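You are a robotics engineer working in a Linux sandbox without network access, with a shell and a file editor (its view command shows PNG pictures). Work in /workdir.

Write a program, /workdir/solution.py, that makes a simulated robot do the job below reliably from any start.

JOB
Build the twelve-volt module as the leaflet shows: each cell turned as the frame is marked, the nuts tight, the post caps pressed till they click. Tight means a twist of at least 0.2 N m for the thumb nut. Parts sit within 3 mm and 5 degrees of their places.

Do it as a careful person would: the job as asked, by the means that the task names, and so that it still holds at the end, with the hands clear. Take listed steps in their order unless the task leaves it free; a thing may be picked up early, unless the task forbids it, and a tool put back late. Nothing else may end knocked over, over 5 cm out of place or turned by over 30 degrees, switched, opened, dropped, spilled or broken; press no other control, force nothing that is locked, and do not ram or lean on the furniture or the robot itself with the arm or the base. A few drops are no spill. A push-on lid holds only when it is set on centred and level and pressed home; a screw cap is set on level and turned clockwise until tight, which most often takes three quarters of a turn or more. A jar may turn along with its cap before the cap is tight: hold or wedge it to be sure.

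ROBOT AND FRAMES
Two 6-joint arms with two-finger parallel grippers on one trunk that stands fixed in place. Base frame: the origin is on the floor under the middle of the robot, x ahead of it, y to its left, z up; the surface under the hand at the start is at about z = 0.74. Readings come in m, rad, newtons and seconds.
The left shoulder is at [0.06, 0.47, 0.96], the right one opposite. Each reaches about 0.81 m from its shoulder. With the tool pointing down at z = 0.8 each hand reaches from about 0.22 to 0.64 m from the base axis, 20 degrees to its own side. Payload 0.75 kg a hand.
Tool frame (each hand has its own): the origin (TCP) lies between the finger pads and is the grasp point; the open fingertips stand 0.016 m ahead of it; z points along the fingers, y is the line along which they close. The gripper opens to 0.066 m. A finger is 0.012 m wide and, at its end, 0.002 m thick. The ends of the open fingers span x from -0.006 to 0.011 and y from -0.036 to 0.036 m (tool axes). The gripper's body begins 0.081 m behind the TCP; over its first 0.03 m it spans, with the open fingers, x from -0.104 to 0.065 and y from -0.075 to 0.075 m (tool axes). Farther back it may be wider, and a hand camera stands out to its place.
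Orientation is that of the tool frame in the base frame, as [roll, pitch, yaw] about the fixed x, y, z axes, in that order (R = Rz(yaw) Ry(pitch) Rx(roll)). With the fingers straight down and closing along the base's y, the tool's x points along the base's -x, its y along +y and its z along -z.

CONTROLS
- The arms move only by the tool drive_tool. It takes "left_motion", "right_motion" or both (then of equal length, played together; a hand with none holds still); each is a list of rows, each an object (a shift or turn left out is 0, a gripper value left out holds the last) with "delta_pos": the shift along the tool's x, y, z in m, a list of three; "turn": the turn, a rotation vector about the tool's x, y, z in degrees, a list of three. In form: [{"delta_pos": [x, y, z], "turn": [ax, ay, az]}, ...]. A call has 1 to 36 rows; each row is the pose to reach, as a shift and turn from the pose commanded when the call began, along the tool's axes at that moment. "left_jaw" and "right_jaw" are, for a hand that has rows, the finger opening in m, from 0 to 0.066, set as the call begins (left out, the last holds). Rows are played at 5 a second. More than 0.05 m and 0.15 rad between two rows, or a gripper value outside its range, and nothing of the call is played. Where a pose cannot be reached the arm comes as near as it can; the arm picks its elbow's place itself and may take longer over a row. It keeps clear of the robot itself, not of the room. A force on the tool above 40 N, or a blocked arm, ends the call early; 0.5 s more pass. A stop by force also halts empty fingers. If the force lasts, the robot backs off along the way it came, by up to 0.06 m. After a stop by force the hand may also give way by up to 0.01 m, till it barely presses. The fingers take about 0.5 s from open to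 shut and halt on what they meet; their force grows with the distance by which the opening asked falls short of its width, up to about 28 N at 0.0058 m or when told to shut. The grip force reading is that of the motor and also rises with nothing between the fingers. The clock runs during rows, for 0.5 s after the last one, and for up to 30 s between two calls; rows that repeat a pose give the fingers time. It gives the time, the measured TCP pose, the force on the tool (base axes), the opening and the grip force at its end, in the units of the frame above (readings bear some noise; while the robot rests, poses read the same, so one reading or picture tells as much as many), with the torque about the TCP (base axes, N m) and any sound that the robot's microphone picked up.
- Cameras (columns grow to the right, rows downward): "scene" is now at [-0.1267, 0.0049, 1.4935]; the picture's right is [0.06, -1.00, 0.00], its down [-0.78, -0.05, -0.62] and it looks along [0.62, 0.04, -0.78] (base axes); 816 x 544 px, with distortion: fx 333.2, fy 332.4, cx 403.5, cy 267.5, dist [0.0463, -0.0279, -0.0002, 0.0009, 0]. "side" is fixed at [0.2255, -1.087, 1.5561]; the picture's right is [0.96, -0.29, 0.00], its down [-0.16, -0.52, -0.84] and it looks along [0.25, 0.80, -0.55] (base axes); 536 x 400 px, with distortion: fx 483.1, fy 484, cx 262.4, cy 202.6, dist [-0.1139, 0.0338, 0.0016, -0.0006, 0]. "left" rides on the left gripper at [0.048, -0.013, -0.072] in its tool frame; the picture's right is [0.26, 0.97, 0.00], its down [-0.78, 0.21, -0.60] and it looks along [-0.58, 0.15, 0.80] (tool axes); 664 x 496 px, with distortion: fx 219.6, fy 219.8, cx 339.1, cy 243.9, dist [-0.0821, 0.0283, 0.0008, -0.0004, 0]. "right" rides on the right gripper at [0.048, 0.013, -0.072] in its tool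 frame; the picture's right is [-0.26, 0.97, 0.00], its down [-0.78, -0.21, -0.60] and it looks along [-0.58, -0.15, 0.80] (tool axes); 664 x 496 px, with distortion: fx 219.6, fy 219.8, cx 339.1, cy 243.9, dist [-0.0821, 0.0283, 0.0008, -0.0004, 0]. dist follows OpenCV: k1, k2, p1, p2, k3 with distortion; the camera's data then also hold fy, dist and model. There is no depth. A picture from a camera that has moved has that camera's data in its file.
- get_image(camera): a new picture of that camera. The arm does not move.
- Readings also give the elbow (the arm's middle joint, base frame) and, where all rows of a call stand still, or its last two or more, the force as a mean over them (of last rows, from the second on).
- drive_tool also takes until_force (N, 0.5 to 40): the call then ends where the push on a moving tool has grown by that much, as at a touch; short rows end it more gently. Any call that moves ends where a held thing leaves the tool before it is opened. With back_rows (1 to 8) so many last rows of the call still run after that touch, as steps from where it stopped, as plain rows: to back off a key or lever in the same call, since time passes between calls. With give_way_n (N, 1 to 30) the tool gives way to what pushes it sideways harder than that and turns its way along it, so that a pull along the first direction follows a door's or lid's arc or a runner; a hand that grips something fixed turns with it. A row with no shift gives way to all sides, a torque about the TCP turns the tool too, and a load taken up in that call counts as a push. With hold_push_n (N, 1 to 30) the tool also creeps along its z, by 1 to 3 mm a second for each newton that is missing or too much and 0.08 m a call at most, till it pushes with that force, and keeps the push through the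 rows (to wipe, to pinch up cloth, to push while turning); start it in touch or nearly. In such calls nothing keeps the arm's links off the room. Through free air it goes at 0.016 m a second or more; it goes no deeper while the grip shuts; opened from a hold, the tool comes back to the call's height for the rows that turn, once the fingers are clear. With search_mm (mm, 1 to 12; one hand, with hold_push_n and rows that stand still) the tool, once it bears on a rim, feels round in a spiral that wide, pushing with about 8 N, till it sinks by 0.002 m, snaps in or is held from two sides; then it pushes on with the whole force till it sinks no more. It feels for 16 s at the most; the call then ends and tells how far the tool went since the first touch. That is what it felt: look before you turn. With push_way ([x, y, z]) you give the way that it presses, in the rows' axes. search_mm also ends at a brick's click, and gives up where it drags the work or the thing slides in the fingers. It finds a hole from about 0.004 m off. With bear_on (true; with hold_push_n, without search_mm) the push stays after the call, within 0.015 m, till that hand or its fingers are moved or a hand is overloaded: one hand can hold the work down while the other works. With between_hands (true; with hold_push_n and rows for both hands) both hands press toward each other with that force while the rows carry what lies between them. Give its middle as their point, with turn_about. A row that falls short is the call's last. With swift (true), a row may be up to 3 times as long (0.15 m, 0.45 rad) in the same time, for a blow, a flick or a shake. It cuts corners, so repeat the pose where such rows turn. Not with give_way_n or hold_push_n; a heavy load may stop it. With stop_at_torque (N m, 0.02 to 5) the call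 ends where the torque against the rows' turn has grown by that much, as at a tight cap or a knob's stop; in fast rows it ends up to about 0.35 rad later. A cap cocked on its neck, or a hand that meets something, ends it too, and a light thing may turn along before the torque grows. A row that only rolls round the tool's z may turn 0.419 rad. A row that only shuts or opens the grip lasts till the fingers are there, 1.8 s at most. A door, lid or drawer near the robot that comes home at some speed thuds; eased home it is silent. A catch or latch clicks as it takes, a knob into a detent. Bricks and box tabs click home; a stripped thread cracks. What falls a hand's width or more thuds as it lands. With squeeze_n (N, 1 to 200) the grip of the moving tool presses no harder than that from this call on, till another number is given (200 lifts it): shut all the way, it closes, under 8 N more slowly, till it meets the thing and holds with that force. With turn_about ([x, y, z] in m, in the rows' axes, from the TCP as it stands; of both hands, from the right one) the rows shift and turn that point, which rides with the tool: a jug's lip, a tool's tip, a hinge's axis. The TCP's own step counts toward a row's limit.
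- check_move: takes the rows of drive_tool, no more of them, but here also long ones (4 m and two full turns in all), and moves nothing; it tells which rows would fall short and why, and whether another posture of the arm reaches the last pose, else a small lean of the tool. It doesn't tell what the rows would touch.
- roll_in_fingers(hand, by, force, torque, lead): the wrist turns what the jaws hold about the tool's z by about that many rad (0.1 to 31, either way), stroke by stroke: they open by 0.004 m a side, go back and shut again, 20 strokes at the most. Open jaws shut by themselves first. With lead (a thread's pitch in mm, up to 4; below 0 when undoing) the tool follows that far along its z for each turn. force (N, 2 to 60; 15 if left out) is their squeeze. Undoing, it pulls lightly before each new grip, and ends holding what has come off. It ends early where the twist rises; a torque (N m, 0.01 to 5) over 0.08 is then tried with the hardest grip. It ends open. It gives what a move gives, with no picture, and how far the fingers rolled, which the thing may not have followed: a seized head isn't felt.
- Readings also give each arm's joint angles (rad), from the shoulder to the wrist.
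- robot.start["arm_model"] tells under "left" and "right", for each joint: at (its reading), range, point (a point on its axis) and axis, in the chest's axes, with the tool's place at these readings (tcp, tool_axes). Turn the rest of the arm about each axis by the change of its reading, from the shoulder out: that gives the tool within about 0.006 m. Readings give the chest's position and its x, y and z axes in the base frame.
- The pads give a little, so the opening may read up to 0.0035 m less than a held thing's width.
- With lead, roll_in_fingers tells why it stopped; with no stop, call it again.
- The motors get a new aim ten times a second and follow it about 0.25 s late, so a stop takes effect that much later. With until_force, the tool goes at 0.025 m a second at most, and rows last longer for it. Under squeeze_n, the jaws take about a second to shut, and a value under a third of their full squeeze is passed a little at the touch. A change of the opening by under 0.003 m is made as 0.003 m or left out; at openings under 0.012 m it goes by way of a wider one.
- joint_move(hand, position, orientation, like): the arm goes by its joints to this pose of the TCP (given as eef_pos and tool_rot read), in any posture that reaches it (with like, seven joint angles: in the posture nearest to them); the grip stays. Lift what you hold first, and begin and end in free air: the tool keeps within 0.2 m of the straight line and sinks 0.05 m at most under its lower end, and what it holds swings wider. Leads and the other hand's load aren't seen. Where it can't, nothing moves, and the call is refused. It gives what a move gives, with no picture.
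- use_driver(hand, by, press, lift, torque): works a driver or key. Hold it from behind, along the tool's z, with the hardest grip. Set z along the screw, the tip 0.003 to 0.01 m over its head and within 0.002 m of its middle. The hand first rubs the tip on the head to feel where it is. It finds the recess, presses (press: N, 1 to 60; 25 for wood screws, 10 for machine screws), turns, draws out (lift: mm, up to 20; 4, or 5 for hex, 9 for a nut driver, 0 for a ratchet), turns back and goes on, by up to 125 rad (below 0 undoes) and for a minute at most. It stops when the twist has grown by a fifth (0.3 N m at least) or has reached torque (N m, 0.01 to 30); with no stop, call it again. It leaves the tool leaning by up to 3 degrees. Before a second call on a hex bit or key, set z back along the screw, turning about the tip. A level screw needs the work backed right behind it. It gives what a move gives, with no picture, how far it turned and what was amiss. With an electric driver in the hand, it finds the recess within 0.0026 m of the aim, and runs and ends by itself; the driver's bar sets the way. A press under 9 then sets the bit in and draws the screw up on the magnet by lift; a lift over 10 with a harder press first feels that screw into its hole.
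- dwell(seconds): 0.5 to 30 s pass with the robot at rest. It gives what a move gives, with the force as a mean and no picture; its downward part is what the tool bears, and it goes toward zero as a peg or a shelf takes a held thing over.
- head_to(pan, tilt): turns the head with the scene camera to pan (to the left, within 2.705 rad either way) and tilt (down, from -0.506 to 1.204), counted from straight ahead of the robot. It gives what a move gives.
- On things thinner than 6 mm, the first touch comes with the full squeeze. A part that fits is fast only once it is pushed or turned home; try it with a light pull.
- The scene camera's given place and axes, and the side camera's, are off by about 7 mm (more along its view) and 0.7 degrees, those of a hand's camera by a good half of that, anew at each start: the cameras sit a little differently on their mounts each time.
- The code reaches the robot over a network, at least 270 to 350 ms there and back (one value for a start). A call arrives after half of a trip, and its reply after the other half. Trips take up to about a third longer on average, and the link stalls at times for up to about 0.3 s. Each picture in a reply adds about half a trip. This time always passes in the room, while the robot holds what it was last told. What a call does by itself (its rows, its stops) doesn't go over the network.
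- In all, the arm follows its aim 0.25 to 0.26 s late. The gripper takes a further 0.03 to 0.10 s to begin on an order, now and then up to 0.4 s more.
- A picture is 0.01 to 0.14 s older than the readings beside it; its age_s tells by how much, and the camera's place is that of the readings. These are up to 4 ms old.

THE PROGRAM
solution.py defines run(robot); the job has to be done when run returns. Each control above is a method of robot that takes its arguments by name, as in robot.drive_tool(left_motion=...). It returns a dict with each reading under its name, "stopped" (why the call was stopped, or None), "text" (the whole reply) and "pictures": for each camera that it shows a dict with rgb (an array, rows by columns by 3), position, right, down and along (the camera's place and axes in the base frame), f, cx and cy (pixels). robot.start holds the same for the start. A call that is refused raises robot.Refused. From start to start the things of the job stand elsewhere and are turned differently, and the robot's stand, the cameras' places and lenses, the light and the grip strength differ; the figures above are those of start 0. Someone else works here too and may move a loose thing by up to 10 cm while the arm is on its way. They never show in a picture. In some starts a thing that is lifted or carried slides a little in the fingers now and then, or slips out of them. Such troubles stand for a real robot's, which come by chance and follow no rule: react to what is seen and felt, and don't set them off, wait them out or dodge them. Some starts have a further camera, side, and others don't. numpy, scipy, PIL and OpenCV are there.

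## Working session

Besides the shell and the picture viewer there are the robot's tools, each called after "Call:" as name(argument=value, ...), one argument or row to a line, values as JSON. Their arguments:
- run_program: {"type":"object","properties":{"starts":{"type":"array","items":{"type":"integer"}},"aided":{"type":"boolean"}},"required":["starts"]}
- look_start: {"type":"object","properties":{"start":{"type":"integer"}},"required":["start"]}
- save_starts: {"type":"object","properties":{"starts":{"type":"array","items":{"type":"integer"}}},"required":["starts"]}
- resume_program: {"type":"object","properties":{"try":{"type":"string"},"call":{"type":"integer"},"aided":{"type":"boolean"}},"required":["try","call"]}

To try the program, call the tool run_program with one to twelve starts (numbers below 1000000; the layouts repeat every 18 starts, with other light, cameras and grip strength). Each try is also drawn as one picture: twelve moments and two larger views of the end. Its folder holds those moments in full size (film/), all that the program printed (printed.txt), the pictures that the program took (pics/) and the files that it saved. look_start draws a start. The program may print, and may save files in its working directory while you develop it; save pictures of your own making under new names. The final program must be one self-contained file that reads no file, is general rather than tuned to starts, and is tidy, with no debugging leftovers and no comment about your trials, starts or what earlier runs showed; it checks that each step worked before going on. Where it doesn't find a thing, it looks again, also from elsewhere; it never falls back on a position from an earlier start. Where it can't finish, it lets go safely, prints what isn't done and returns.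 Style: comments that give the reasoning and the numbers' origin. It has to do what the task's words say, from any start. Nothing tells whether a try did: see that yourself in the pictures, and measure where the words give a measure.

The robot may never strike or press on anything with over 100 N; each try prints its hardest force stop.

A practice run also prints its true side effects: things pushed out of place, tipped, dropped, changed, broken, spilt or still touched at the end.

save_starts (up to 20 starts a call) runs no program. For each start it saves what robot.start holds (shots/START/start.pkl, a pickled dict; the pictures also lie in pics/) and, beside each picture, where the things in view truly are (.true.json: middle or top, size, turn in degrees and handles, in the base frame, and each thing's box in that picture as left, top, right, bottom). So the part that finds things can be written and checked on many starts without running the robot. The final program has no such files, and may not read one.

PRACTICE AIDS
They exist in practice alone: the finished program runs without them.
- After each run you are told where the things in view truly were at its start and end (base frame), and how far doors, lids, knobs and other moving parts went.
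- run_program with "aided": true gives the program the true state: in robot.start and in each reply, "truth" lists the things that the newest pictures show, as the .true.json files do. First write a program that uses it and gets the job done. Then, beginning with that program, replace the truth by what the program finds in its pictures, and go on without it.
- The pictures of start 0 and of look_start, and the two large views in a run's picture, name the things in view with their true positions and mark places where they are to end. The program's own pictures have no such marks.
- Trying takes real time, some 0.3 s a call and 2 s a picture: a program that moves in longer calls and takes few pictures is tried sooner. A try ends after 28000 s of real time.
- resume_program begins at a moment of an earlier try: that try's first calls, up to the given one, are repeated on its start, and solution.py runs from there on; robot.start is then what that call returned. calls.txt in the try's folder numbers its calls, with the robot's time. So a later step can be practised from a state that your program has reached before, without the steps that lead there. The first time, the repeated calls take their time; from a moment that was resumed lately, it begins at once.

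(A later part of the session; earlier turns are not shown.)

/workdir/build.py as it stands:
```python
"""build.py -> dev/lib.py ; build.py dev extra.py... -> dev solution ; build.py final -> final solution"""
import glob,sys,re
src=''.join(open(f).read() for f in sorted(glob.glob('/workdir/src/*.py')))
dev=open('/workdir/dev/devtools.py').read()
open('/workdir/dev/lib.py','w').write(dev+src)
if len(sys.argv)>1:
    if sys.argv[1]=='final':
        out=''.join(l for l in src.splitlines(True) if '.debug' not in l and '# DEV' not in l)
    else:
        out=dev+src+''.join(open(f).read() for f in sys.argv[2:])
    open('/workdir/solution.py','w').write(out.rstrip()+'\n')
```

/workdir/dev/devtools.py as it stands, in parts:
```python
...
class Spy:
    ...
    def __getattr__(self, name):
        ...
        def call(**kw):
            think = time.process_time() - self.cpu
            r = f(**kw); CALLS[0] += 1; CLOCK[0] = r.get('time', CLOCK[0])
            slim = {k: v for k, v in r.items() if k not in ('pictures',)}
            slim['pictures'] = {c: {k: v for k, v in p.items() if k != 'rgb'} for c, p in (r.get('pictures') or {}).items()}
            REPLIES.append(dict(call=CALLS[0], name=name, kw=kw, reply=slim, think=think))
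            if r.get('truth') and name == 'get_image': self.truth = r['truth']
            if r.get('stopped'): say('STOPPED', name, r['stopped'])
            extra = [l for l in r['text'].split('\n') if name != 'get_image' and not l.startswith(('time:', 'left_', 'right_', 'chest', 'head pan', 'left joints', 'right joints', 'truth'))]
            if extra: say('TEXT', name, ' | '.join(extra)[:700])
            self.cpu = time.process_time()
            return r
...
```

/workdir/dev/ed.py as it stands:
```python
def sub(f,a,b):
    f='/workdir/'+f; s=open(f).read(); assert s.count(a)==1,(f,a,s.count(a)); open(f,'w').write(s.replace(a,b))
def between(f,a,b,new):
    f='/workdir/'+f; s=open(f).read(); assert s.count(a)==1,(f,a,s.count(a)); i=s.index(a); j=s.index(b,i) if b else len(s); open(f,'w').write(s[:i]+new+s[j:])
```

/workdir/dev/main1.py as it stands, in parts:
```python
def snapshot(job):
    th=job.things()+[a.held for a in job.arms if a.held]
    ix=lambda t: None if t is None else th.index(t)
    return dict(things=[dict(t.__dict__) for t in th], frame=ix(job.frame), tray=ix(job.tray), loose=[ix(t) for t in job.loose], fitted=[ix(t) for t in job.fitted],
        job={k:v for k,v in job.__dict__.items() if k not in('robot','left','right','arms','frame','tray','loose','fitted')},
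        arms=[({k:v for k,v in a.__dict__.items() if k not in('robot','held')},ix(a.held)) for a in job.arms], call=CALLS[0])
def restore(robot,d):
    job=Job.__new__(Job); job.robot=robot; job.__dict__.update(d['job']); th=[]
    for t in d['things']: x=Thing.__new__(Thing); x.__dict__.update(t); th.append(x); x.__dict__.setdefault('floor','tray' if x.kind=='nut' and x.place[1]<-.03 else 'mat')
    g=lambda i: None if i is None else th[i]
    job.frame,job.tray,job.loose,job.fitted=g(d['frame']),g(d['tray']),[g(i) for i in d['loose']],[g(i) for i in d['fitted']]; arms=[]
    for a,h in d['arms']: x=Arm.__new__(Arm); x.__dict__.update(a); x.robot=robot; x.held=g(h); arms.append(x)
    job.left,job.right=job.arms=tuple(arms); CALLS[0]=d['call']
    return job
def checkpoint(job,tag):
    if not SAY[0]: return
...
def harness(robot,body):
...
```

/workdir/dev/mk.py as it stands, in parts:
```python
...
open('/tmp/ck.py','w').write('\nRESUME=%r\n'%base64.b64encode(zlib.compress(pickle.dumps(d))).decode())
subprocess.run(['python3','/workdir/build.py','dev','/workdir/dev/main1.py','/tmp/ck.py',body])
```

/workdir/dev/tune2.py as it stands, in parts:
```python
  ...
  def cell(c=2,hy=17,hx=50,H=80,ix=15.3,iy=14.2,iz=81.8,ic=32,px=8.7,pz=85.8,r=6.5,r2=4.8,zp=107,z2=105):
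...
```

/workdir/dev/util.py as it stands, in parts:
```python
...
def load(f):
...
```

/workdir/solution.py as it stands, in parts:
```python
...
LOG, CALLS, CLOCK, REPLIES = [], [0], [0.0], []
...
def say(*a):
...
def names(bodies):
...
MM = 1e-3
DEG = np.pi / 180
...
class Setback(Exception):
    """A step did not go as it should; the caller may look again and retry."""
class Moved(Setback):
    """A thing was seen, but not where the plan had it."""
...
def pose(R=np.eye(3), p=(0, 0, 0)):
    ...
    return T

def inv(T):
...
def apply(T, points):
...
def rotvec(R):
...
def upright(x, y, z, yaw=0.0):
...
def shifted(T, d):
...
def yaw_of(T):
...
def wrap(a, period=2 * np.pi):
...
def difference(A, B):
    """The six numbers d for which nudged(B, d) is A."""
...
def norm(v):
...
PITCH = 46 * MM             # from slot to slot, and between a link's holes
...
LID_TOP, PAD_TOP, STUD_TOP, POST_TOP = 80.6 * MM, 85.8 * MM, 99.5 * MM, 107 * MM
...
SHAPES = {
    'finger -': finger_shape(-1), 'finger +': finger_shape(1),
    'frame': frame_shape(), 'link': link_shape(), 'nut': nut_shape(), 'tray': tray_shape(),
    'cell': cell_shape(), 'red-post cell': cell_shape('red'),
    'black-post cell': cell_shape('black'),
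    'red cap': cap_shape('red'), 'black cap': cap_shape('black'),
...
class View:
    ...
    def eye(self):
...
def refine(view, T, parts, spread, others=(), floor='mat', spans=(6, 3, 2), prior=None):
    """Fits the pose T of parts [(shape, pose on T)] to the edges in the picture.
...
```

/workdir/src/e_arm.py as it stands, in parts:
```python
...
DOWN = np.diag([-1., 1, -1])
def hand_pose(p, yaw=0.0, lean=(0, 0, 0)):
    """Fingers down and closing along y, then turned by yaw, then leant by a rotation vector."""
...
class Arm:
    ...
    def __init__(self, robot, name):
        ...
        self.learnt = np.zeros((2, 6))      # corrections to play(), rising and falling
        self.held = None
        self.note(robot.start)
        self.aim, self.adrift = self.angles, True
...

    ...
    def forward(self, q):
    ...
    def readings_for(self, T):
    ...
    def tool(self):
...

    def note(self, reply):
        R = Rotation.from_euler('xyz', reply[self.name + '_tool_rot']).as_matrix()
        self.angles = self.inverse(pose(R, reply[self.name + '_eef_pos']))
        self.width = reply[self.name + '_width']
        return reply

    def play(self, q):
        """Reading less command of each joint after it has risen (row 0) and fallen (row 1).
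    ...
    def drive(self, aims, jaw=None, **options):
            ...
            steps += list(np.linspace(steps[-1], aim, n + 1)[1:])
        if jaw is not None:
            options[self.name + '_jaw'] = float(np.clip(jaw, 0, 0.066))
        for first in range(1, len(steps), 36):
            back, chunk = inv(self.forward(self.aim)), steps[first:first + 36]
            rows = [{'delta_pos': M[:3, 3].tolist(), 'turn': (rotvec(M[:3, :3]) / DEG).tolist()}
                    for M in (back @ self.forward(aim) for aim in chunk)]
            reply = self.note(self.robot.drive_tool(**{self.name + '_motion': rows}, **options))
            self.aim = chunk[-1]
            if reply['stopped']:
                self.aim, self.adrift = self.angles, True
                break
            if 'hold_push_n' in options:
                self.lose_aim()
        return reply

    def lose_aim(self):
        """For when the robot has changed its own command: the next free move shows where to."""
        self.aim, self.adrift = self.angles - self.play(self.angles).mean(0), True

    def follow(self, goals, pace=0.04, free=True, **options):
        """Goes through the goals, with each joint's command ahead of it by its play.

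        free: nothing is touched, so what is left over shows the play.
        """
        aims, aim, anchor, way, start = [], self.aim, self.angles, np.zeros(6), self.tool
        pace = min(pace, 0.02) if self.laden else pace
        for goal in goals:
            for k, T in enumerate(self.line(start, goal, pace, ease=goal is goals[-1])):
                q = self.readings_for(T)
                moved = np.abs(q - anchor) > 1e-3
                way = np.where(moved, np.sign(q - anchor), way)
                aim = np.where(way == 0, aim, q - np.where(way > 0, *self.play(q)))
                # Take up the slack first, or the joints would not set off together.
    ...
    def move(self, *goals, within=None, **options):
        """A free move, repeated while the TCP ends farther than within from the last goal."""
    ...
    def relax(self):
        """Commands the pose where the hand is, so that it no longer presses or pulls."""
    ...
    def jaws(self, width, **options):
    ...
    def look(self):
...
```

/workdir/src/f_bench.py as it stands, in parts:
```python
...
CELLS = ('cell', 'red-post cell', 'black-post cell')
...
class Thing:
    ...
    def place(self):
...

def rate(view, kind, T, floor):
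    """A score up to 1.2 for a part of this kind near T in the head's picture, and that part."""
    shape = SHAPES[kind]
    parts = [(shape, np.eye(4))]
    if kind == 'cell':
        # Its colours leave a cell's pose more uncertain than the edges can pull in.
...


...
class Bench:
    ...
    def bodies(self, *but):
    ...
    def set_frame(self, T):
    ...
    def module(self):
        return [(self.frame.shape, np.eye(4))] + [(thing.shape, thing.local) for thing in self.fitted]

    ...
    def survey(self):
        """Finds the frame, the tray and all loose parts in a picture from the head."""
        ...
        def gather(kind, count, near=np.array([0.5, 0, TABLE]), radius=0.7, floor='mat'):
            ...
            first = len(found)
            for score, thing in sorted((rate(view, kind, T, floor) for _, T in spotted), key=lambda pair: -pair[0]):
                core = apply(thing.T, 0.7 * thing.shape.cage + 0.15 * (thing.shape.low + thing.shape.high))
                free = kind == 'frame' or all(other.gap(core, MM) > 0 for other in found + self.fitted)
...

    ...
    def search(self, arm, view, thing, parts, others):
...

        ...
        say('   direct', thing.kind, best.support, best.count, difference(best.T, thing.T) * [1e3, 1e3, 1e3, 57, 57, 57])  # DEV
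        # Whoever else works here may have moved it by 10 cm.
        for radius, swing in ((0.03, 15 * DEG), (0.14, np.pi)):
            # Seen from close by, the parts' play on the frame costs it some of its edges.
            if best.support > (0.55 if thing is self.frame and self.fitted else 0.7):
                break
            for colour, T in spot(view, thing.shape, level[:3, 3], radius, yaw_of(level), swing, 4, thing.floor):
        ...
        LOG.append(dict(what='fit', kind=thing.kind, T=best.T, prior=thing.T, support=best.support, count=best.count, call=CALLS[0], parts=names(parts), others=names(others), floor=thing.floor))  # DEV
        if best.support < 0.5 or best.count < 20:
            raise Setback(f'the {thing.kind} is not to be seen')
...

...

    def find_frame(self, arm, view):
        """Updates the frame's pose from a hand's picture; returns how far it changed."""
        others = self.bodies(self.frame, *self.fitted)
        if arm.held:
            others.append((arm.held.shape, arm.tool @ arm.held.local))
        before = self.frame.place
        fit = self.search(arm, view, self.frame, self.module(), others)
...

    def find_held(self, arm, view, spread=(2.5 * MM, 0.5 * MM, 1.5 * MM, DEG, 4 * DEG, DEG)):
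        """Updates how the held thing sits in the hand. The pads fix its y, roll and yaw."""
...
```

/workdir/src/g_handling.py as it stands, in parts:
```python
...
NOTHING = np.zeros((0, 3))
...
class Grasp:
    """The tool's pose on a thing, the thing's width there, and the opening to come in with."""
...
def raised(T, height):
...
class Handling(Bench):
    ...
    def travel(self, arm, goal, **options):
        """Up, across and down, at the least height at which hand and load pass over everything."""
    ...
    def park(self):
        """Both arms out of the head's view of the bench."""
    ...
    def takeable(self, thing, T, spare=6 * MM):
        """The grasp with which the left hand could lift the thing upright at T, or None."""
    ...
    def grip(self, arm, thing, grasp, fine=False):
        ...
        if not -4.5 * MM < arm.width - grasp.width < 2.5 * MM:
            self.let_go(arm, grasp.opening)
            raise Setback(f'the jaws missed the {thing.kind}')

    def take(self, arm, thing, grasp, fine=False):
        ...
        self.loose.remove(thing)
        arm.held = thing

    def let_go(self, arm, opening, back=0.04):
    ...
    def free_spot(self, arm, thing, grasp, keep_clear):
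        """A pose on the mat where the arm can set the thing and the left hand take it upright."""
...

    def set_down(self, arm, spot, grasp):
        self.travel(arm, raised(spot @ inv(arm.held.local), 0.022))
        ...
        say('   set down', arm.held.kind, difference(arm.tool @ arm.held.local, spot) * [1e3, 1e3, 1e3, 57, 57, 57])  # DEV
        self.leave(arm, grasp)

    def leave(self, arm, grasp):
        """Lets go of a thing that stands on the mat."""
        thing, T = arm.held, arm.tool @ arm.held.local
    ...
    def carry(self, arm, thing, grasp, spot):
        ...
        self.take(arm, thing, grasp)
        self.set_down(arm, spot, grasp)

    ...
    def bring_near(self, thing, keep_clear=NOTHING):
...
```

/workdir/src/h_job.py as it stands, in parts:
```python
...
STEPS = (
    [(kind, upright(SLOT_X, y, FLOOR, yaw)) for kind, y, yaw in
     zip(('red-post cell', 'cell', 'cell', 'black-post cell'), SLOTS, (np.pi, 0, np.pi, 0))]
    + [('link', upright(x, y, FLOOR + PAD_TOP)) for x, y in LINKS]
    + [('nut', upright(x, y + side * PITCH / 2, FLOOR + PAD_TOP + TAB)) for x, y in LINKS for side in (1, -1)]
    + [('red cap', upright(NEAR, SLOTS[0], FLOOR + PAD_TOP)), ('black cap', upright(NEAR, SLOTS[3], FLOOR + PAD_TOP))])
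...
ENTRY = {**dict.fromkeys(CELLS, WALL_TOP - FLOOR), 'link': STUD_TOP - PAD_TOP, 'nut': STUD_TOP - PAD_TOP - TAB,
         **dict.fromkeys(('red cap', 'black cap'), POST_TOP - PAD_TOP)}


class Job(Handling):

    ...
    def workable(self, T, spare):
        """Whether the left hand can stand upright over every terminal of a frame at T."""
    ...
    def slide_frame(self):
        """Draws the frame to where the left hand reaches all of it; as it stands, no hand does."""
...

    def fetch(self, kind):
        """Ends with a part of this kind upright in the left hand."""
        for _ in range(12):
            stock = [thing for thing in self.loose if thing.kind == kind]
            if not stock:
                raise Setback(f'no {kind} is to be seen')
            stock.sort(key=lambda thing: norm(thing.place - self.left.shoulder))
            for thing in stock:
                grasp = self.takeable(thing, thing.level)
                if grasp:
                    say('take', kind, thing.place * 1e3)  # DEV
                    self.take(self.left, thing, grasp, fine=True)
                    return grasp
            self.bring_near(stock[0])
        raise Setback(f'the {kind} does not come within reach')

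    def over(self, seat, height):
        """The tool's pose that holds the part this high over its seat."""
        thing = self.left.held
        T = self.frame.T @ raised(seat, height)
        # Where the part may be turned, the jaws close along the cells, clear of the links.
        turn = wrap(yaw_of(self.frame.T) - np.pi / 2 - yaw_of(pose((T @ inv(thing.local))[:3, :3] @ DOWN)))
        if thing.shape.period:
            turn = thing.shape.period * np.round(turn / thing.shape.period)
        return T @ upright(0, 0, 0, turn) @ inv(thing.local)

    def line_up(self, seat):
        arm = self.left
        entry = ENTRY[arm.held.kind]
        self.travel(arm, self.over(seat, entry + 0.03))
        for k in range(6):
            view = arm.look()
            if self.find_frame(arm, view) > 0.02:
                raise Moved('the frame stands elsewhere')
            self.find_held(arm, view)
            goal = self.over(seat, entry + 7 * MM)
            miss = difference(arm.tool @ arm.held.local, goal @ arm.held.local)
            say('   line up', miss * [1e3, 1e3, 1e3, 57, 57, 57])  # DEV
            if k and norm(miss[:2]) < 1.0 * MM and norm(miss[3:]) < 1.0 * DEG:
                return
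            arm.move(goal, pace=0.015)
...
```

```bash
cd /workdir; python3 - <<'EOF'
import pickle,glob
d=pickle.load(open('runs/021_start0/log.pkl','rb'))
r=[x for x in d['replies'] if 'snap' in x['reply']['text']][0]
print({k:v for k,v in r['reply'].items() if k not in('text','truth') and 'right' not in k})
import collections
c=collections.Counter()
for f in glob.glob('runs/0*/log.pkl'):
    try: d=pickle.load(open(f,'rb'))
    except Exception as e: continue
    if not isinstance(d,dict): continue
    for x in d.get('replies',[]):
        if x['reply'].get('heard'): c[(f.split('/')[1],str(x['reply']['heard']))]+=1
print(c)
EOF
cat src/d_search.py; cat dev/exp2.py; sed -i "s/'right joints', 'truth'/'right joints', 'truth', 'stops so far'/" dev/devtools.py; grep -n -B3 -A6 "left the tool" runs/015_start3/say.txt | cut -c1-220
```

```text
{'stopped': None, 'time': 599.3, 'left_eef_pos': [0.3844, 0.2396, 0.8629], 'left_tool_rot': [3.112, -0.012, 1.386], 'left_force': [-5.3, 2.2, 23.6], 'left_mean force': [-4.21, 1.63, 19.9], 'left_moment': [0.33, 0.45, 0.05], 'left_width': 0.0203, 'left_gripper_force': 28.3, 'left_joint angles': [0.63, 0.297, 0.0, 1.864, -0.03, 0.96, -1.11], 'left_elbow': [0.1772, 0.385, 1.229], "left joints allow a turn about the tool's z of": [1.92, -4.189], 'chest position': [-0.0004, -0.0, 0.9599], 'chest axes': [[1.0, 0.0, 0.0005], [0.0, 1.0, 0.0001], [-0.0005, -0.0001, 1.0]], 'head pan, tilt': [0.0, 0.871], 'heard': 'snap', 'pictures': {}}
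Counter({('021_start0', 'snap'): 2})
# ------------------------------------------------------------------ spotting parts by colour

def tones(rgb):
    """Log brightness and two shares of colour, which shadows leave nearly alone."""
    o = opponent(rgb)
    level = o[..., :1] + 15
    return np.concatenate([np.log(level), o[..., 1:] / level], -1)


def colour_table():
    """For each material and each colour (5 bits a channel): how well they agree, 0 to 1."""
    seen = tones(np.indices((32, 32, 32)).reshape(3, -1).T * 8 + 4)
    table = []
    for top, side in tones(list(COLOURS.values())):
        shade = np.clip(seen[:, 0], min(top[0], side[0]), max(top[0], side[0]))
        hue = (top[1:] + side[1:]) / 2
        strength = norm(hue)
        off = seen[:, 1:] - hue
        # Blur and glare wash a colour out, so its strength varies more than its hue.
        along = off @ hue / max(strength, 1e-6)
        miss = (((seen[:, 0] - shade) / .25) ** 2 + (along / (.09 + .25 * strength)) ** 2
                + ((off ** 2).sum(1) - along ** 2) / (.09 + .08 * strength) ** 2)
        table.append(np.exp(-.5 * miss))
    return np.float32(table)


AGREEMENT = colour_table()


def colour_codes(view):
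    """Each pixel's place in AGREEMENT, after the mat has set brightness and colour cast."""
    if view.codes is None:
        sparse = view.rgb[::5, ::5].reshape(-1, 3)
        _, red, blue = tones(sparse).T
        mat = sparse[(red < -.2) & (red > -.8) & (np.abs(blue) < .2)]
        gain = (85, 148, 118) / np.median(mat, 0) if len(mat) > 200 else 1
        level = np.minimum(view.rgb * np.float32(gain / 8), 31).astype(np.int32)
        view.codes = level[..., 0] << 10 | level[..., 1] << 5 | level[..., 2]
    return view.codes


def resemblance(view, shape, R, places, floor='mat'):
    """For each place: how well the colours there agree with the part, turned by R, 0 to 1."""
    codes, scores = colour_codes(view), np.zeros(len(places))
    x, y, z = ((view.eye - places) @ R - (shape.low + shape.high) / 2).T
    aspects = np.c_[np.round(np.arctan2(y, x) / DEG / 20) * 20,
                    np.round(np.arctan2(z, np.hypot(x, y)) / DEG / 15) * 15]
    for aspect in np.unique(aspects, axis=0):
        these = (aspects == aspect).all(1)
        total = weights = 0
        for points, weight, what in shape.patches(*aspect):
            uv = view.project(places[these, None] + points @ R.T)
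            k = np.clip(np.round(uv), 0, view.size - 1).astype(int)
            agree = AGREEMENT[MATERIAL[floor] if what is None else what, codes[k[..., 1], k[..., 0]]]
            # A point that can't be seen counts neither for the part nor much against it. The
            # mean is geometric, so that every colour has to be there, the small ones too.
            total += weight * np.log(np.where(view.shows(uv), agree, 0.3).mean(1) + 0.02)
            weights += weight
        scores[these] = np.exp(total / weights) - 0.02
    return scores


def spot(view, shape, near, radius, yaw=0.0, swing=np.pi, count=3, floor='mat', area=None):
    """The likeliest (score, pose) of the part, standing as high as near and within radius."""
    material, point = MATERIAL[shape.key[0]], np.array(shape.key[1]) * MM
    v, u = np.nonzero((AGREEMENT[material, colour_codes(view)] > 0.3) & (view.hidden == 0))
    seeds = view.on_plane(np.c_[u, v], near[2] + point[2])
    seeds = seeds[norm(seeds[:, :2] - near[:2]) < radius + norm(point[:2])]
    if area is not None:
        seeds = seeds[depth_in(area, seeds) > 0]
    seeds = seeds[np.unique(np.round(seeds[:, :2] / (0.7 * shape.spacing)), axis=0, return_index=True)[1]]
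    step = max(6 * DEG, 2 * shape.spacing / (shape.high - shape.low).max())
    reach = int(min(swing, shape.period / 2) / step + 0.5)
    found = []
    for angle in yaw + step * np.arange(-reach, reach + 1):
        R = rot_z(angle)
        places = seeds - R @ point
        places = places[norm(places[:, :2] - near[:2]) < radius]
        found.append(np.c_[resemblance(view, shape, R, places, floor), places, np.full(len(places), angle)])
    found, best = np.concatenate(found), []
    while len(found) and len(best) < count:
        score, *place = found[found[:, 0].argmax()]
        best.append((score, upright(*place)))
        found = found[norm(found[:, 1:3] - place[:2]) > 0.8 * (shape.high - shape.low)[:2].min()]
    return best


def mat_area(view):
    """The bench's mat as a convex polygon: rows of outward normal and offset."""
    green = np.uint8(AGREEMENT[MATERIAL['mat'], colour_codes(view)] > 0.3)
    labels, _ = ndimage.label(cv2.morphologyEx(green, cv2.MORPH_OPEN, np.ones((3, 3), np.uint8)))
    v, u = np.nonzero(labels)
    points = view.on_plane(np.c_[u, v], TABLE)[:, :2]
    # The neighbours' benches have mats too: ours fills the view in front of the robot.
    ahead = norm(points - (0.5, 0)) < 0.3
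    if ahead.sum() < 500:
        raise Setback('the bench is not in view')
    ours = labels[v, u] == np.bincount(labels[v, u][ahead]).argmax()
    return ConvexHull(points[ours & (norm(points) < 1.2)]).equations


def depth_in(area, points):
    return -(points[..., :2] @ area[:, :2].T + area[:, 2]).max(-1)


def body(job):
    job.prepare(); checkpoint(job,'prepared')
    for kind,seat in STEPS[:7]:
        for attempt in range(3):
            try:
                job.fit(kind,seat); break
            except Moved as e:
                say('MOVED',e)
                if job.left.held: raise
        say('truth',truth_now(job,[kind[-4:],'frame'])); checkpoint(job,'step')
    kind,seat=STEPS[7]; job.fetch(kind); job.line_up(seat); checkpoint(job,'lined')
def run(robot): harness(robot,body)
124-[ 92  203.3]    direct red-post cell 0.909 154 [ 0.06 -0.27 -0.24 -0.   -0.17 -0.06]
125-[ 94  206.8]    at grasp red-post cell [-0.3  -0.19  0.09 -0.38 -0.07 -0.03]
126-[ 95  208.3]    shut 0.034 32.300
127:[ 96  211.0] STOPPED drive_tool stopped in row 7 (left hand): the held thing left the tool; the commanded pose is now the measured one
128:[ 96  211.0] TEXT drive_tool stopped in row 7 (left hand): the held thing left the tool; the commanded pose is now the measured one
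129-[ 96  211.0] Traceback (most recent call last):
130-  File "solution.py", line 1770, in harness
131-    body(job); print('ended well at',CLOCK[0],CALLS[0])
132-    ~~~~^^^^^
133-  File "solution.py", line 1779, in body
134-    job.fit(kind,seat); break
--
144-    ~~~~~~~~^^^^^^^^^^^^^^^^^^^^^^^^^^^
145-  File "solution.py", line 957, in move
146-    raise Setback(f'the {self.name} arm stopped: {stopped}')
147:<run_path>.Setback: the left arm stopped: stopped in row 7 (left hand): the held thing left the tool; the commanded pose is now the measured one
148-
```

```bash
cd /workdir; python3 - <<'EOF'
import sys; sys.path.insert(0,'/workdir/dev')
from ed import *
# ---- arm
sub('src/e_arm.py',"        self.held = None\n        self.note(robot.start)","        self.held = self.grasp = None\n        self.clicks = 0\n        self.note(robot.start)")
sub('src/e_arm.py',"        self.width = reply[self.name + '_width']\n","        self.width = reply[self.name + '_width']\n        self.clicks += any(sound in str(reply.get('heard')) for sound in ('snap', 'click'))\n")
between('src/e_arm.py',"        if jaw is not None:\n            options[self.name + '_jaw']","    def follow(self",'''        for first in range(1, len(steps), 36):
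            reply = self.send(steps[first:first + 36], jaw, **options)
            if reply['stopped']:
                break
        return reply

    def send(self, aims, jaw=None, **options):
        """One call, with a row for each of these sets of joint angles."""
        back = inv(self.forward(self.aim))
        rows = [{'delta_pos': M[:3, 3].round(7).tolist(), 'turn': (rotvec(M[:3, :3]) / DEG).round(5).tolist()}
                for M in (back @ self.forward(aim) for aim in aims)]
        if jaw is not None:
            options[self.name + '_jaw'] = float(np.clip(jaw, 0, 0.066))
        reply = self.note(self.robot.drive_tool(**{self.name + '_motion': rows}, **options))
        self.aim = aims[-1]
        if reply['stopped']:
            # The robot now commands the measured pose.
            self.aim, self.adrift = self.angles, True
        elif 'hold_push_n' in options:
            # The robot has changed its command; the next free move will show where to.
            self.aim, self.adrift = self.angles - self.play(self.angles).mean(0), True
        return reply

    def roll(self, angle, step=0.41, jaw=None, **options):
        """Turns the last joint alone to this angle, after two rows' time for the jaws."""
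        angles = np.linspace(self.aim[5], angle, int(abs(angle - self.aim[5]) / step) + 2)
        angles = angles[1:] if jaw is None else np.r_[angles[0], angles]
        return self.send([np.r_[self.aim[:5], a] for a in angles], jaw, **options)

''')
# ---- bench
sub('src/f_bench.py','''def rate(view, kind, T, floor):
    """A score up to 1.2 for a part of this kind near T in the head's picture, and that part."""
    shape = SHAPES[kind]
    parts = [(shape, np.eye(4))]
''','''def rate(view, kind, T, floor, parts=None):
    """A score up to 1.2 for a part of this kind near T in the head's picture, and that part."""
    shape = SHAPES[kind]
    parts = parts or [(shape, np.eye(4))]
''')
sub('src/f_bench.py',"            for score, thing in sorted((rate(view, kind, T, floor) for _, T in spotted), key=lambda pair: -pair[0]):\n",
"""            parts = self.module() if kind == 'frame' else None
            for score, thing in sorted((rate(view, kind, T, floor, parts) for _, T in spotted), key=lambda pair: -pair[0]):
""")
sub('src/f_bench.py',"return [(self.frame.shape, np.eye(4))] + [","return [(SHAPES['frame'], np.eye(4))] + [")
sub('src/f_bench.py',"        if best.support < 0.5 or best.count < 20:","        if best.support < enough - 0.17 or best.count < 20:")
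sub('src/f_bench.py',"""            # Seen from close by, the parts' play on the frame costs it some of its edges.
            if best.support > (0.55 if thing is self.frame and self.fitted else 0.7):
""","""            if best.support > enough:
""")
sub('src/f_bench.py',"        # Whoever else works here may have","""        # Seen from close by, the parts' play on the frame costs it some of its edges.
        enough = 0.58 if len(parts) > 1 else 0.7
        # Whoever else works here may have""")
between('src/f_bench.py',"    def find_frame(self, arm, view):","        before = self.frame.place",'''    def find_frame(self, arm, view):
        """Updates the frame's pose from a hand's picture; returns how far it changed."""
        others = self.bodies(self.frame, *self.fitted) + arm.load()
''')
sub('src/f_bench.py',"    def find_held(self",'''    def focus(self, arm, view, seat):
        """Fits the module to the cells under this seat alone: each has a millimetre's play."""
        cells = [thing for thing in self.fitted
                 if thing.kind in CELLS and abs(thing.local[1, 3] - seat[1, 3]) < 0.6 * PITCH]
        fit = refine(view, self.frame.T, [(cell.shape, cell.local) for cell in cells],
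                     np.repeat([1.0 * MM, 0.2 * DEG], 3), self.bodies(*cells) + arm.load(), spans=(3, 2)) if cells else None
        if fit and fit.support > 0.6:
            say('   focus', fit.support, fit.count, (apply(fit.T, seat[:3, 3]) - apply(self.frame.T, seat[:3, 3])) * 1e3)  # DEV
            self.set_frame(fit.T)

    def find_held(self''')
sub('src/e_arm.py',"    def note(self, reply):",'''    def load(self):
        """What the hand holds, as a list of (shape, pose)."""
        return [(self.held.shape, self.tool @ self.held.local)] if self.held else []

    def note(self, reply):''')
# ---- handling
sub('src/g_handling.py',"        arm.held = thing\n","        arm.held, arm.grasp = thing, grasp\n")
sub('src/g_handling.py',"    def set_down(self, arm, spot, grasp):","    def set_down(self, arm, spot):")
sub('src/g_handling.py',"# DEV\n        self.leave(arm, grasp)\n\n    def leave(self, arm, grasp):","# DEV\n        self.leave(arm)\n\n    def leave(self, arm):")
sub('src/g_handling.py',"        self.let_go(arm, grasp.opening)\n\n    def carry","        self.let_go(arm, arm.grasp.opening)\n\n    def carry")
sub('src/g_handling.py',"self.set_down(arm, spot, grasp)","self.set_down(arm, spot)")
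sub('src/g_handling.py',"# DEV\n        self.leave(arm, grasp)\n","# DEV\n        self.leave(arm)\n")
# ---- job
sub('src/h_job.py',"POST_TOP - PAD_TOP)}\n","""POST_TOP - PAD_TOP)}
THREAD = 7 * MM             # a nut slips down its stud to this height; seven turns remain
FINGERTIP = np.array([3.4, 0, 16.4]) * MM   # the middle of the shut fingers' end
""")
between('src/h_job.py',"    def fetch(self, kind):",None,'''    def fetch(self, kind):
        """Ends with a part of this kind upright in the left hand."""
        for _ in range(12):
            if self.left.held:
                return
            stock = [thing for thing in self.loose if thing.kind == kind]
            if not stock:
                raise Setback(f'no {kind} is to be seen')
            stock.sort(key=lambda thing: norm(thing.place - self.left.shoulder))
            for thing in stock:
                grasp = self.takeable(thing, thing.level)
                if grasp:
                    say('take', kind, thing.place * 1e3)  # DEV
                    return self.take(self.left, thing, grasp, fine=True)
            self.bring_near(stock[0])
        raise Setback(f'the {kind} does not come within reach')

    def over(self, seat, height):
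        """The tool's pose that holds the part this high over its seat."""
        thing = self.left.held
        T = self.frame.T @ raised(seat, height)
        # Where the part may be turned, the jaws close along the cells, clear of the links.
        turn = wrap(yaw_of(self.frame.T) - np.pi / 2 - yaw_of(pose((T @ inv(thing.local))[:3, :3] @ DOWN)))
        if thing.shape.period:
            turn = thing.shape.period * np.round(turn / thing.shape.period)
        return T @ upright(0, 0, 0, turn) @ inv(thing.local)

    def line_up(self, seat):
        """Brings the part over its seat. Both are seen in one picture, so the arm's errors cancel."""
        arm = self.left
        entry = ENTRY[arm.held.kind]
        self.travel(arm, self.over(seat, entry + 0.03))
        for k in range(6):
            view = arm.look()
            if self.find_frame(arm, view) > 0.02:
                raise Moved('the frame stands elsewhere')
            self.find_held(arm, view)
            self.focus(arm, view, seat)
            goal = self.over(seat, entry + 7 * MM)
            miss = difference(arm.tool @ arm.held.local, goal @ arm.held.local)
            say('   line up', miss * [1e3, 1e3, 1e3, 57, 57, 57])  # DEV
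            if k and norm(miss[:2]) < 1.0 * MM and norm(miss[3:]) < 1.0 * DEG:
                return
            arm.move(goal, pace=0.015)

    def height(self, seat):
        """How far the held part is over its seat."""
        return apply(inv(self.frame.T @ seat), (self.left.tool @ self.left.held.local)[:3, 3])[2]

    def lower(self, seat):
        """Lowers the part into or onto what guides it, and on until it bears."""
        arm, kind = self.left, self.left.held.kind
        entry, rest = ENTRY[kind], THREAD * (kind == 'nut')
        # No more than 7 mm past the rim at first: blocked there, the arm presses with some 10 N.
        reply = arm.follow([self.over(seat, entry - 7 * MM)], pace=0.007, free=False)
        say('   in', self.height(seat) * 1e3, reply['left_force'], arm.width)  # DEV
        if self.height(seat) > entry - 3.3 * MM and not reply['stopped']:
            reply = arm.send([arm.aim] * 2, hold_push_n=8, search_mm=6)
            say('   searched', self.height(seat) * 1e3)  # DEV
        if self.height(seat) < entry - 3.3 * MM and kind != 'nut':
            reply = arm.follow([raised(arm.tool, -self.height(seat) - 4 * MM)], pace=0.008, free=False)
            say('   down', self.height(seat) * 1e3, reply['left_force'], arm.width)  # DEV
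        if self.height(seat) > rest + min(4 * MM, (entry - rest) / 2) or arm.width < arm.grasp.width / 2:
            raise Setback(f'the {kind} does not go down on its seat')

    def fit(self, kind, seat):
        """Sets a part in its place. A nut is left on its thread, with the fingers still on it."""
        arm = self.left
        if not self.workable(self.frame.T, 0):
            self.put_away(arm)
        if not arm.held:
            self.slide_frame()
        self.fetch(kind)
        self.line_up(seat)
        checkpoint(self, 'lined')  # DEV
        self.lower(seat)
        thing, arm.held = arm.held, None
        self.fitted.append(thing)
        # The part has found its seat, which shows where the module is better than a picture.
        found = apply(arm.tool, thing.local[:3, 3]) - apply(self.frame.T, seat[:3, 3])
        say('   found', found * 1e3)  # DEV
        thing.local, self.landmark = seat, None
        self.set_frame(shifted(self.frame.T, found * [1, 1, 0]))

    def inspect(self, thing):
        """Lets go, and checks in a picture that the part sits where it should."""
        arm = self.left
        if arm.adrift or thing.kind in CELLS:
            arm.relax()
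        self.let_go(arm, arm.width + 5.5 * MM)
        view = arm.look()
        self.find_frame(arm, view)
        self.focus(arm, view, thing.local)
        fit = refine(view, thing.T, [(thing.shape, np.eye(4))], np.repeat([2 * MM, 2 * DEG], 3), self.bodies(thing))
        off = difference(fit.T, thing.T)
        say('   inspect', thing.kind, fit.support, fit.count, off * [1e3, 1e3, 1e3, 57, 57, 57])  # DEV
        LOG.append(dict(what='fit', kind=thing.kind, T=fit.T, prior=thing.T, support=fit.support, count=fit.count, call=CALLS[0], parts=[(thing.kind, np.eye(4))], others=names(self.bodies(thing)), floor='mat'))  # DEV

    # ---- nuts and caps

    def regrip(self, square, roll, tips):
        """Opens, turns back to this roll, and sets the fingertips this high round the nut."""
        arm = self.left
        if arm.adrift:
            arm.relax()
        arm.roll(roll, jaw=0.031)
        # The nut comes 2 mm nearer to the pads' middle than the TCP is, or it rolls out under torque.
        goal = square @ upright(0, 0, 0, roll - arm.readings_for(square)[5]) @ upright(-2 * MM, 0, -tips - FINGERTIP[2])
        say('   regrip', (arm.tool - goal)[:3, 3] * 1e3)  # DEV
        if norm((goal - arm.tool)[:3, 3]) > 1.6 * MM:
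            arm.move(goal, within=1.2 * MM, pace=0.01)
            arm.relax()

    def tighten(self, nut):
        """Runs a nut down stroke by stroke, and twists it until the wrist's torque shows it tight."""
        arm = self.left
        square = nut.T @ hand_pose((0, 0, 0), -np.pi / 2)
        middle, running = arm.readings_for(square)[5], []

        def turn(angle, **options):
            reply = arm.roll(angle, **options)
            say('   turn', arm.angles[5], reply['left_moment'][2], arm.width, reply['left_gripper_force'])  # DEV
            if not 0.021 < arm.width < 0.026:
                raise Setback('the fingers lost the nut')
            return reply

        turn(2.8)
        arm.relax()
        # For the first four turns the knob stands so high that the fingertips can pass over the
        # link's sleeve, 12.5 mm above the seat. A light grip, some 12 N, does for these.
        for _ in range(4):
            self.regrip(square, -2.8, 15 * MM)
            running.append(turn(2.8, jaw=0.0215)['left_moment'][2])
        # From then on they have to stay beside the sleeve: 0.6 rad to either side.
        for _ in range(40):
            self.regrip(square, middle - 0.6, 10 * MM)
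            reply = turn(middle + 0.6, step=0.25, jaw=0, stop_at_torque=0.2)
            if not reply['stopped']:
                running.append(reply['left_moment'][2])
                continue
            # The reading holds the joint's own friction, known from the free strokes, and a noise
            # of 0.03 N m. Small steps, since the knob's ribs let the torque rise and fall.
            self.regrip(square, middle - 0.6, 10 * MM)
            arm.jaws(0)
            while arm.aim[5] < middle + 0.3:
                if turn(arm.aim[5] + 0.06)['left_moment'][2] - np.median(running) > 0.26:
                    say('   tight', np.median(running), len(running))  # DEV
                    return
        raise Setback('the nut does not come tight')

    def press(self, cap, clicks):
        """Presses on the cap with shut fingers, harder and harder until it has clicked."""
        arm = self.left
        top = cap.T @ hand_pose((0, 0, cap.shape.high[2]), -np.pi / 2) @ pose(p=-FINGERTIP)
        self.travel(arm, raised(top, 0.012), jaw=0, within=1.2 * MM)
        arm.follow([top], pace=0.006, free=False)
        for force in (14, 22, 30):
            reply = arm.send([arm.aim] * 18, hold_push_n=force)
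            say('   press', force, reply['left_force'], difference(arm.tool, top)[:3] * 1e3)  # DEV
            if arm.clicks > clicks:
                return
        raise Setback(f'the {cap.kind} does not click')

    # ---- all of it

    def put_away(self, arm):
        """Stands what the hand holds on the mat."""
        if arm.held:
            spot = self.free_spot(arm, arm.held, arm.grasp, NOTHING)
            if spot is None:
                raise Setback(f'there is no room to put the {arm.held.kind} down')
            self.set_down(arm, spot)

    def recover(self):
        """Empties the hands, takes them out of the way and finds all things anew."""
        for arm in self.arms:
            if arm.held and abs(arm.width - arm.grasp.width) > 6 * MM:
                arm.held = None
            self.put_away(arm)
            if arm.tool[2, 3] < 0.92:
                arm.relax()
                self.let_go(arm, arm.width + 5 * MM, 0.05)
        self.park()
        self.survey()

    def attempt(self, action, *details):
        """Tries an action again after setbacks; gives up after eight."""
        setback = None
        for _ in range(8):
            try:
                if setback and not (isinstance(setback, Moved) and not self.right.held):
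                    self.recover()
                return action(*details)
            except (Setback, self.robot.Refused) as trouble:
                say('SETBACK', repr(trouble))  # DEV
                checkpoint(self, 'setback')  # DEV
                setback = trouble
        raise Setback(str(setback))

    def build(self):
        if not self.frame:  # DEV
            self.attempt(self.prepare)
        for kind, seat in STEPS[len(self.fitted):]:
            clicks = self.left.clicks
            self.attempt(self.fit, kind, seat)
            thing = self.fitted[-1]
            if kind == 'nut':
                self.tighten(thing)
            self.inspect(thing)
            if 'cap' in kind:
                self.press(thing, clicks)
                self.inspect(thing)
            checkpoint(self, 'step')  # DEV
        self.park()
''')
sub('dev/main1.py',"x.held=g(h);","x.held=g(h); x.__dict__.setdefault('clicks',0); x.__dict__.setdefault('grasp',None);")
sub('dev/main1.py',"{k:v for k,v in a.__dict__.items() if k not in('robot','held')}","{k:(v.__dict__ if k=='grasp' and v else v) for k,v in a.__dict__.items() if k not in('robot','held')}")
sub('dev/main1.py',"arms.append(x)\n","arms.append(x)\n    for x in arms:\n        if x.grasp: g=Grasp.__new__(Grasp); g.__dict__.update(x.grasp); x.grasp=g\n")
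EOF
cat > dev/full.py <<'EOF'
def run(robot): harness(robot,Job.build)
EOF
python3 build.py; python3 dev/mk.py 015_start0 278 dev/full.py; python3 -c "import ast;ast.parse(open('solution.py').read())"; grep -n "lose_aim" src/*
```

```text
(no output)
```

```bash
cd /workdir; cat > dev/exp10.py <<'EOF'
def body(job):
    del STEPS[8:13]; del STEPS[9:]
    job.build()
def run(robot): harness(robot,body)
EOF
python3 dev/mk.py 015_start0 278 dev/exp10.py
```

```text
(no output)
```

Call:
resume_program(
  try="015_start0",
  call=278,
  aided=true,
)

```text
start 0: the program ran to its end; ended at 787 s after 117 calls; force stops 0; side effects: none; picture: runs/022_start0/film.png
truly, at the start (base frame, m): module frame middle [0.538, 0.013, 0.762], turned -97.0 degrees; red-post cell middle [0.657, 0.208, 0.793], turned -78.0 degrees; two-stud cell middle [0.573, 0.277, 0.79], turned 82.0 degrees; two-stud cell middle [0.585, 0.367, 0.79], turned -96.0 degrees; black-post cell middle [0.719, 0.408, 0.793], turned -74.0 degrees; sleeved copper link middle [0.649, -0.275, 0.747], turned -112.0 degrees; sleeved copper link middle [0.625, -0.39, 0.747], turned -76.0 degrees; sleeved copper link middle [0.438, -0.364, 0.747], turned -71.0 degrees; thumb nut middle [0.522, -0.168, 0.753], turned -89.0 degrees; thumb nut middle [0.522, -0.218, 0.753], turned -89.0 degrees; thumb nut middle [0.523, -0.268, 0.753], turned -89.0 degrees; thumb nut middle [0.574, -0.168, 0.753], turned -89.0 degrees; thumb nut middle [0.574, -0.218, 0.753], turned -89.0 degrees; thumb nut middle [0.575, -0.268, 0.753], turned -89.0 degrees; red post cap middle [0.403, 0.116, 0.753], turned -88.0 degrees; black post cap middle [0.39, 0.047, 0.753], turned -106.0 degrees
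truly, at the end (base frame, m): module frame middle [0.398, 0.17, 0.762], turned -98.0 degrees; red-post cell middle [0.415, 0.238, 0.802], turned -99.0 degrees; two-stud cell middle [0.409, 0.192, 0.799], turned 82.0 degrees; two-stud cell middle [0.402, 0.147, 0.799], turned -98.0 degrees; black-post cell middle [0.395, 0.1, 0.802], turned 82.0 degrees; sleeved copper link middle [0.374, 0.173, 0.842], turned -98.0 degrees; sleeved copper link middle [0.431, 0.118, 0.842], turned 82.0 degrees; sleeved copper link middle [0.445, 0.211, 0.842], turned 82.0 degrees; thumb nut middle [0.447, 0.233, 0.846], turned -115.0 degrees; thumb nut middle [0.522, -0.218, 0.753], turned -89.0 degrees; thumb nut middle [0.523, -0.268, 0.753], turned -89.0 degrees; thumb nut middle [0.574, -0.168, 0.753], turned -89.0 degrees; thumb nut middle [0.574, -0.218, 0.753], turned -89.0 degrees; thumb nut middle [0.575, -0.268, 0.753], turned -89.0 degrees; red post cap middle [0.383, 0.243, 0.848], turned -153.0 degrees; black post cap middle [0.361, 0.4, 0.753], turned -76.0 degrees
ended well at 787.0 395
```

```bash
cd /workdir; cut -c1-200 runs/022_start0/say.txt | grep -v "direct"
```

```text
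[278    0.0] carry nut right 0 [ 523.81 -170.63  744.01] -> [320. -20. 740.]
[284  574.1]    at grasp nut [ 1.02  0.56 -0.75 -0.38  0.14  0.09]
[285  575.6]    shut 0.024 28.500
[287  579.5]    held nut 1.000 36 [-0.52 -0.21  0.48  0.21  1.72 -0.  ]
[288  581.5]    set down nut [-0.    1.89  0.2   0.26  0.07 -0.02]
[290  585.0] take nut [320.   -18.11 740.  ]
[296  598.8]    at grasp nut [ 0.04 -0.93  0.66  0.04 -0.02  0.25]
[297  600.2]    shut 0.023 28.000
[299  606.0]    held nut 0.971 34 [-0.97  0.32  1.62 -0.33  1.42  0.01]
[299  606.0]    focus 0.736 148 [-0.49  0.01 -0.91]
[299  606.0]    line up [ 3.08 -3.49 20.76  2.01 -0.38 -0.26]
[301  608.4]    held nut 1.000 33 [ 0.35 -0.2  -0.49  0.19  0.24 -0.01]
[301  608.4]    focus 0.783 143 [-0.42 -0.17 -0.93]
[301  608.4]    line up [-0.74  2.23 -0.52  0.61  0.33 -0.24]
[303  610.6]    held nut 0.969 32 [-0.56  0.09  0.34 -0.01 -1.05  0.  ]
[303  610.6]    focus 0.797 138 [-0.37 -0.13 -0.79]
[303  610.6]    line up [-0.45 -0.13  0.14 -1.3   0.11  0.07]
[305  612.7]    held nut 0.971 34 [ 0.22  0.03  0.03 -0.05  0.74  0.  ]
[305  612.7]    focus 0.788 137 [-0.35 -0.06 -0.78]
[305  612.7]    line up [ 0.54  0.33  0.28  0.63 -0.31  0.15]
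[305  612.7] CHECKPOINT lined 7
[306  615.2]    in 5.881 [1.0, -0.7, 5.1] 0.023
[306  615.2]    found [-0.15 -0.45  5.88]
[307  616.9]    turn 2.792 -0.030 0.023 27.800
[309  622.3]    regrip [-0.06 -1.63  1.21]
[312  628.8]    turn 2.793 -0.010 0.024 10.200
[313  632.9]    regrip [-0.45 -0.05 -0.22]
[314  637.3]    turn 2.787 0.040 0.024 13.000
[315  641.6]    regrip [-0.35  0.36  0.37]
[316  645.9]    turn 2.797 0.090 0.024 12.300
[317  650.2]    regrip [-0.55  0.25  0.77]
[318  654.7]    turn 2.796 0.080 0.024 11.800
[319  657.5]    regrip [-2.4   3.6   6.02]
[322  662.5]    turn 1.759 0.050 0.024 28.400
[323  664.6]    regrip [-1.65  0.13  0.05]
[326  669.6]    turn 1.761 0.050 0.024 28.300
[327  671.6]    regrip [ 0.15 -0.55  0.05]
[328  674.1]    turn 1.761 0.050 0.024 28.400
[329  676.2]    regrip [-0.35  0.04 -0.26]
[330  678.7]    turn 1.762 0.070 0.023 28.100
[331  680.7]    regrip [-0.44 -0.08  0.17]
[332  683.3]    turn 1.767 0.000 0.023 28.100
[333  685.3]    regrip [0.15 0.16 0.14]
[334  687.8]    turn 1.760 0.050 0.024 27.800
[335  689.8]    regrip [-0.65 -0.37  0.35]
[336  692.3]    turn 1.763 0.060 0.024 27.800
[337  694.3]    regrip [-0.64 -0.27  0.45]
[338  696.7]    turn 1.764 0.070 0.024 28.100
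[339  698.6]    regrip [-0.75  0.03  0.55]
[340  701.0]    turn 1.762 0.020 0.024 28.000
[341  703.5]    regrip [-0.64  0.13  0.66]
[342  706.0]    turn 1.765 0.030 0.024 27.600
[343  707.8]    regrip [-0.94  0.02  0.77]
[344  710.2]    turn 1.761 0.070 0.024 28.300
[345  712.5]    regrip [-0.55  0.13  1.15]
[346  715.0] STOPPED drive_tool stopped in row 7 (left hand): the torque grew by the amount asked; the commanded pose is now the measured one
[346  715.0] TEXT drive_tool stopped in row 7 (left hand): the torque grew by the amount asked; the commanded pose is now the measured one
[346  715.0]    turn 1.434 -0.290 0.023 28.500
[348  718.1]    regrip [0.34 0.35 2.53]
[356  728.6]    turn 0.602 0.200 0.024 28.000
[357  729.6]    turn 0.672 0.110 0.024 28.500
[358  730.7]    turn 0.728 0.120 0.024 27.900
[359  731.8]    turn 0.789 0.110 0.023 28.000
[360  732.9]    turn 0.846 0.240 0.023 28.500
[361  733.9]    turn 0.894 0.360 0.023 27.700
[361  733.9]    tight 0.050 15
[364  737.2]    learn left [ 0.    0.    0.08 -0.01 -0.27  0.  ] 0.642
[364  737.2]    focus 0.769 143 [-0.23 -0.06 -0.36]
[364  737.2]    inspect nut 0.875 40 [-0.11 -0.22  1.43  0.18 -0.12 -0.  ]
[364  737.2] CHECKPOINT step 8
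[364  737.2] take red cap [320.91 359.27 740.  ]
[369  745.4]    at grasp red cap [ 0.01 -0.58  0.09 -0.02 -0.12 -0.22]
[370  746.8]    shut 0.020 28.200
[372  751.1]    held red cap 0.886 35 [ 0.57 -0.39  1.55  0.42  1.61 -0.01]
[372  751.1]    focus 0.655 116 [-0.25  0.62 -0.02]
[372  751.1]    line up [-0.33  1.32 18.68  1.73 -0.05  0.01]
[374  753.4]    held red cap 0.941 34 [-0.7   0.33  0.88 -0.72 -0.32  0.02]
[374  753.4]    focus 0.641 103 [-0.12  0.84 -0.46]
[374  753.4]    line up [ 1.26  0.69 -0.34 -0.23 -0.65  0.04]
[376  755.5]    held red cap 0.909 33 [-0.12  0.16  0.35 -0.12  0.12  0.  ]
[376  755.5]    focus 0.648 105 [-0.23  0.8  -0.37]
[376  755.5]    line up [-1.08 -0.6  -0.37 -0.05  0.13 -0.21]
[378  757.4]    held red cap 0.969 32 [-0.04  0.06 -0.07 -0.15 -0.3   0.  ]
[378  757.4]    focus 0.644 104 [-0.1   0.78 -0.61]
[378  757.4]    line up [ 0.57  0.67 -0.05 -0.35 -0.07 -0.02]
[378  757.4] CHECKPOINT lined 8
[379  759.8]    in 15.021 [1.8, -1.6, 4.4] 0.020
[380  761.4]    down -0.321 [1.5, -0.5, 11.6] 0.020
[380  761.4]    found [ 0.69 -0.77 -0.32]
[383  764.5]    learn left [ 0.    0.    1.57  0.13 -0.12 -0.  ] 1.775
[383  764.5]    focus 0.637 102 [-0.08  0.72 -0.5 ]
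[383  764.5]    inspect red cap 0.905 74 [-0.27  0.91  3.87  0.48 -0.03  0.  ]
[387  774.5] TEXT drive_tool heard: snap
[387  774.5]    press 14 [-1.6, -0.7, 15.4] [ 0.93 -0.26 -0.53]
[391  778.9]    learn left [-0.06 -0.28  1.77 -0.13 -0.15 -0.26] 2.392
[391  778.9]    focus 0.639 108 [-0.2   0.45 -0.24]
[391  778.9]    inspect red cap 0.845 58 [ 0.01  0.32  2.28  0.66 -0.08  0.  ]
[391  778.9] CHECKPOINT step 9
```

```bash
cd /workdir; python3 build.py dev dev/main1.py dev/full.py
```

```text
(no output)
```

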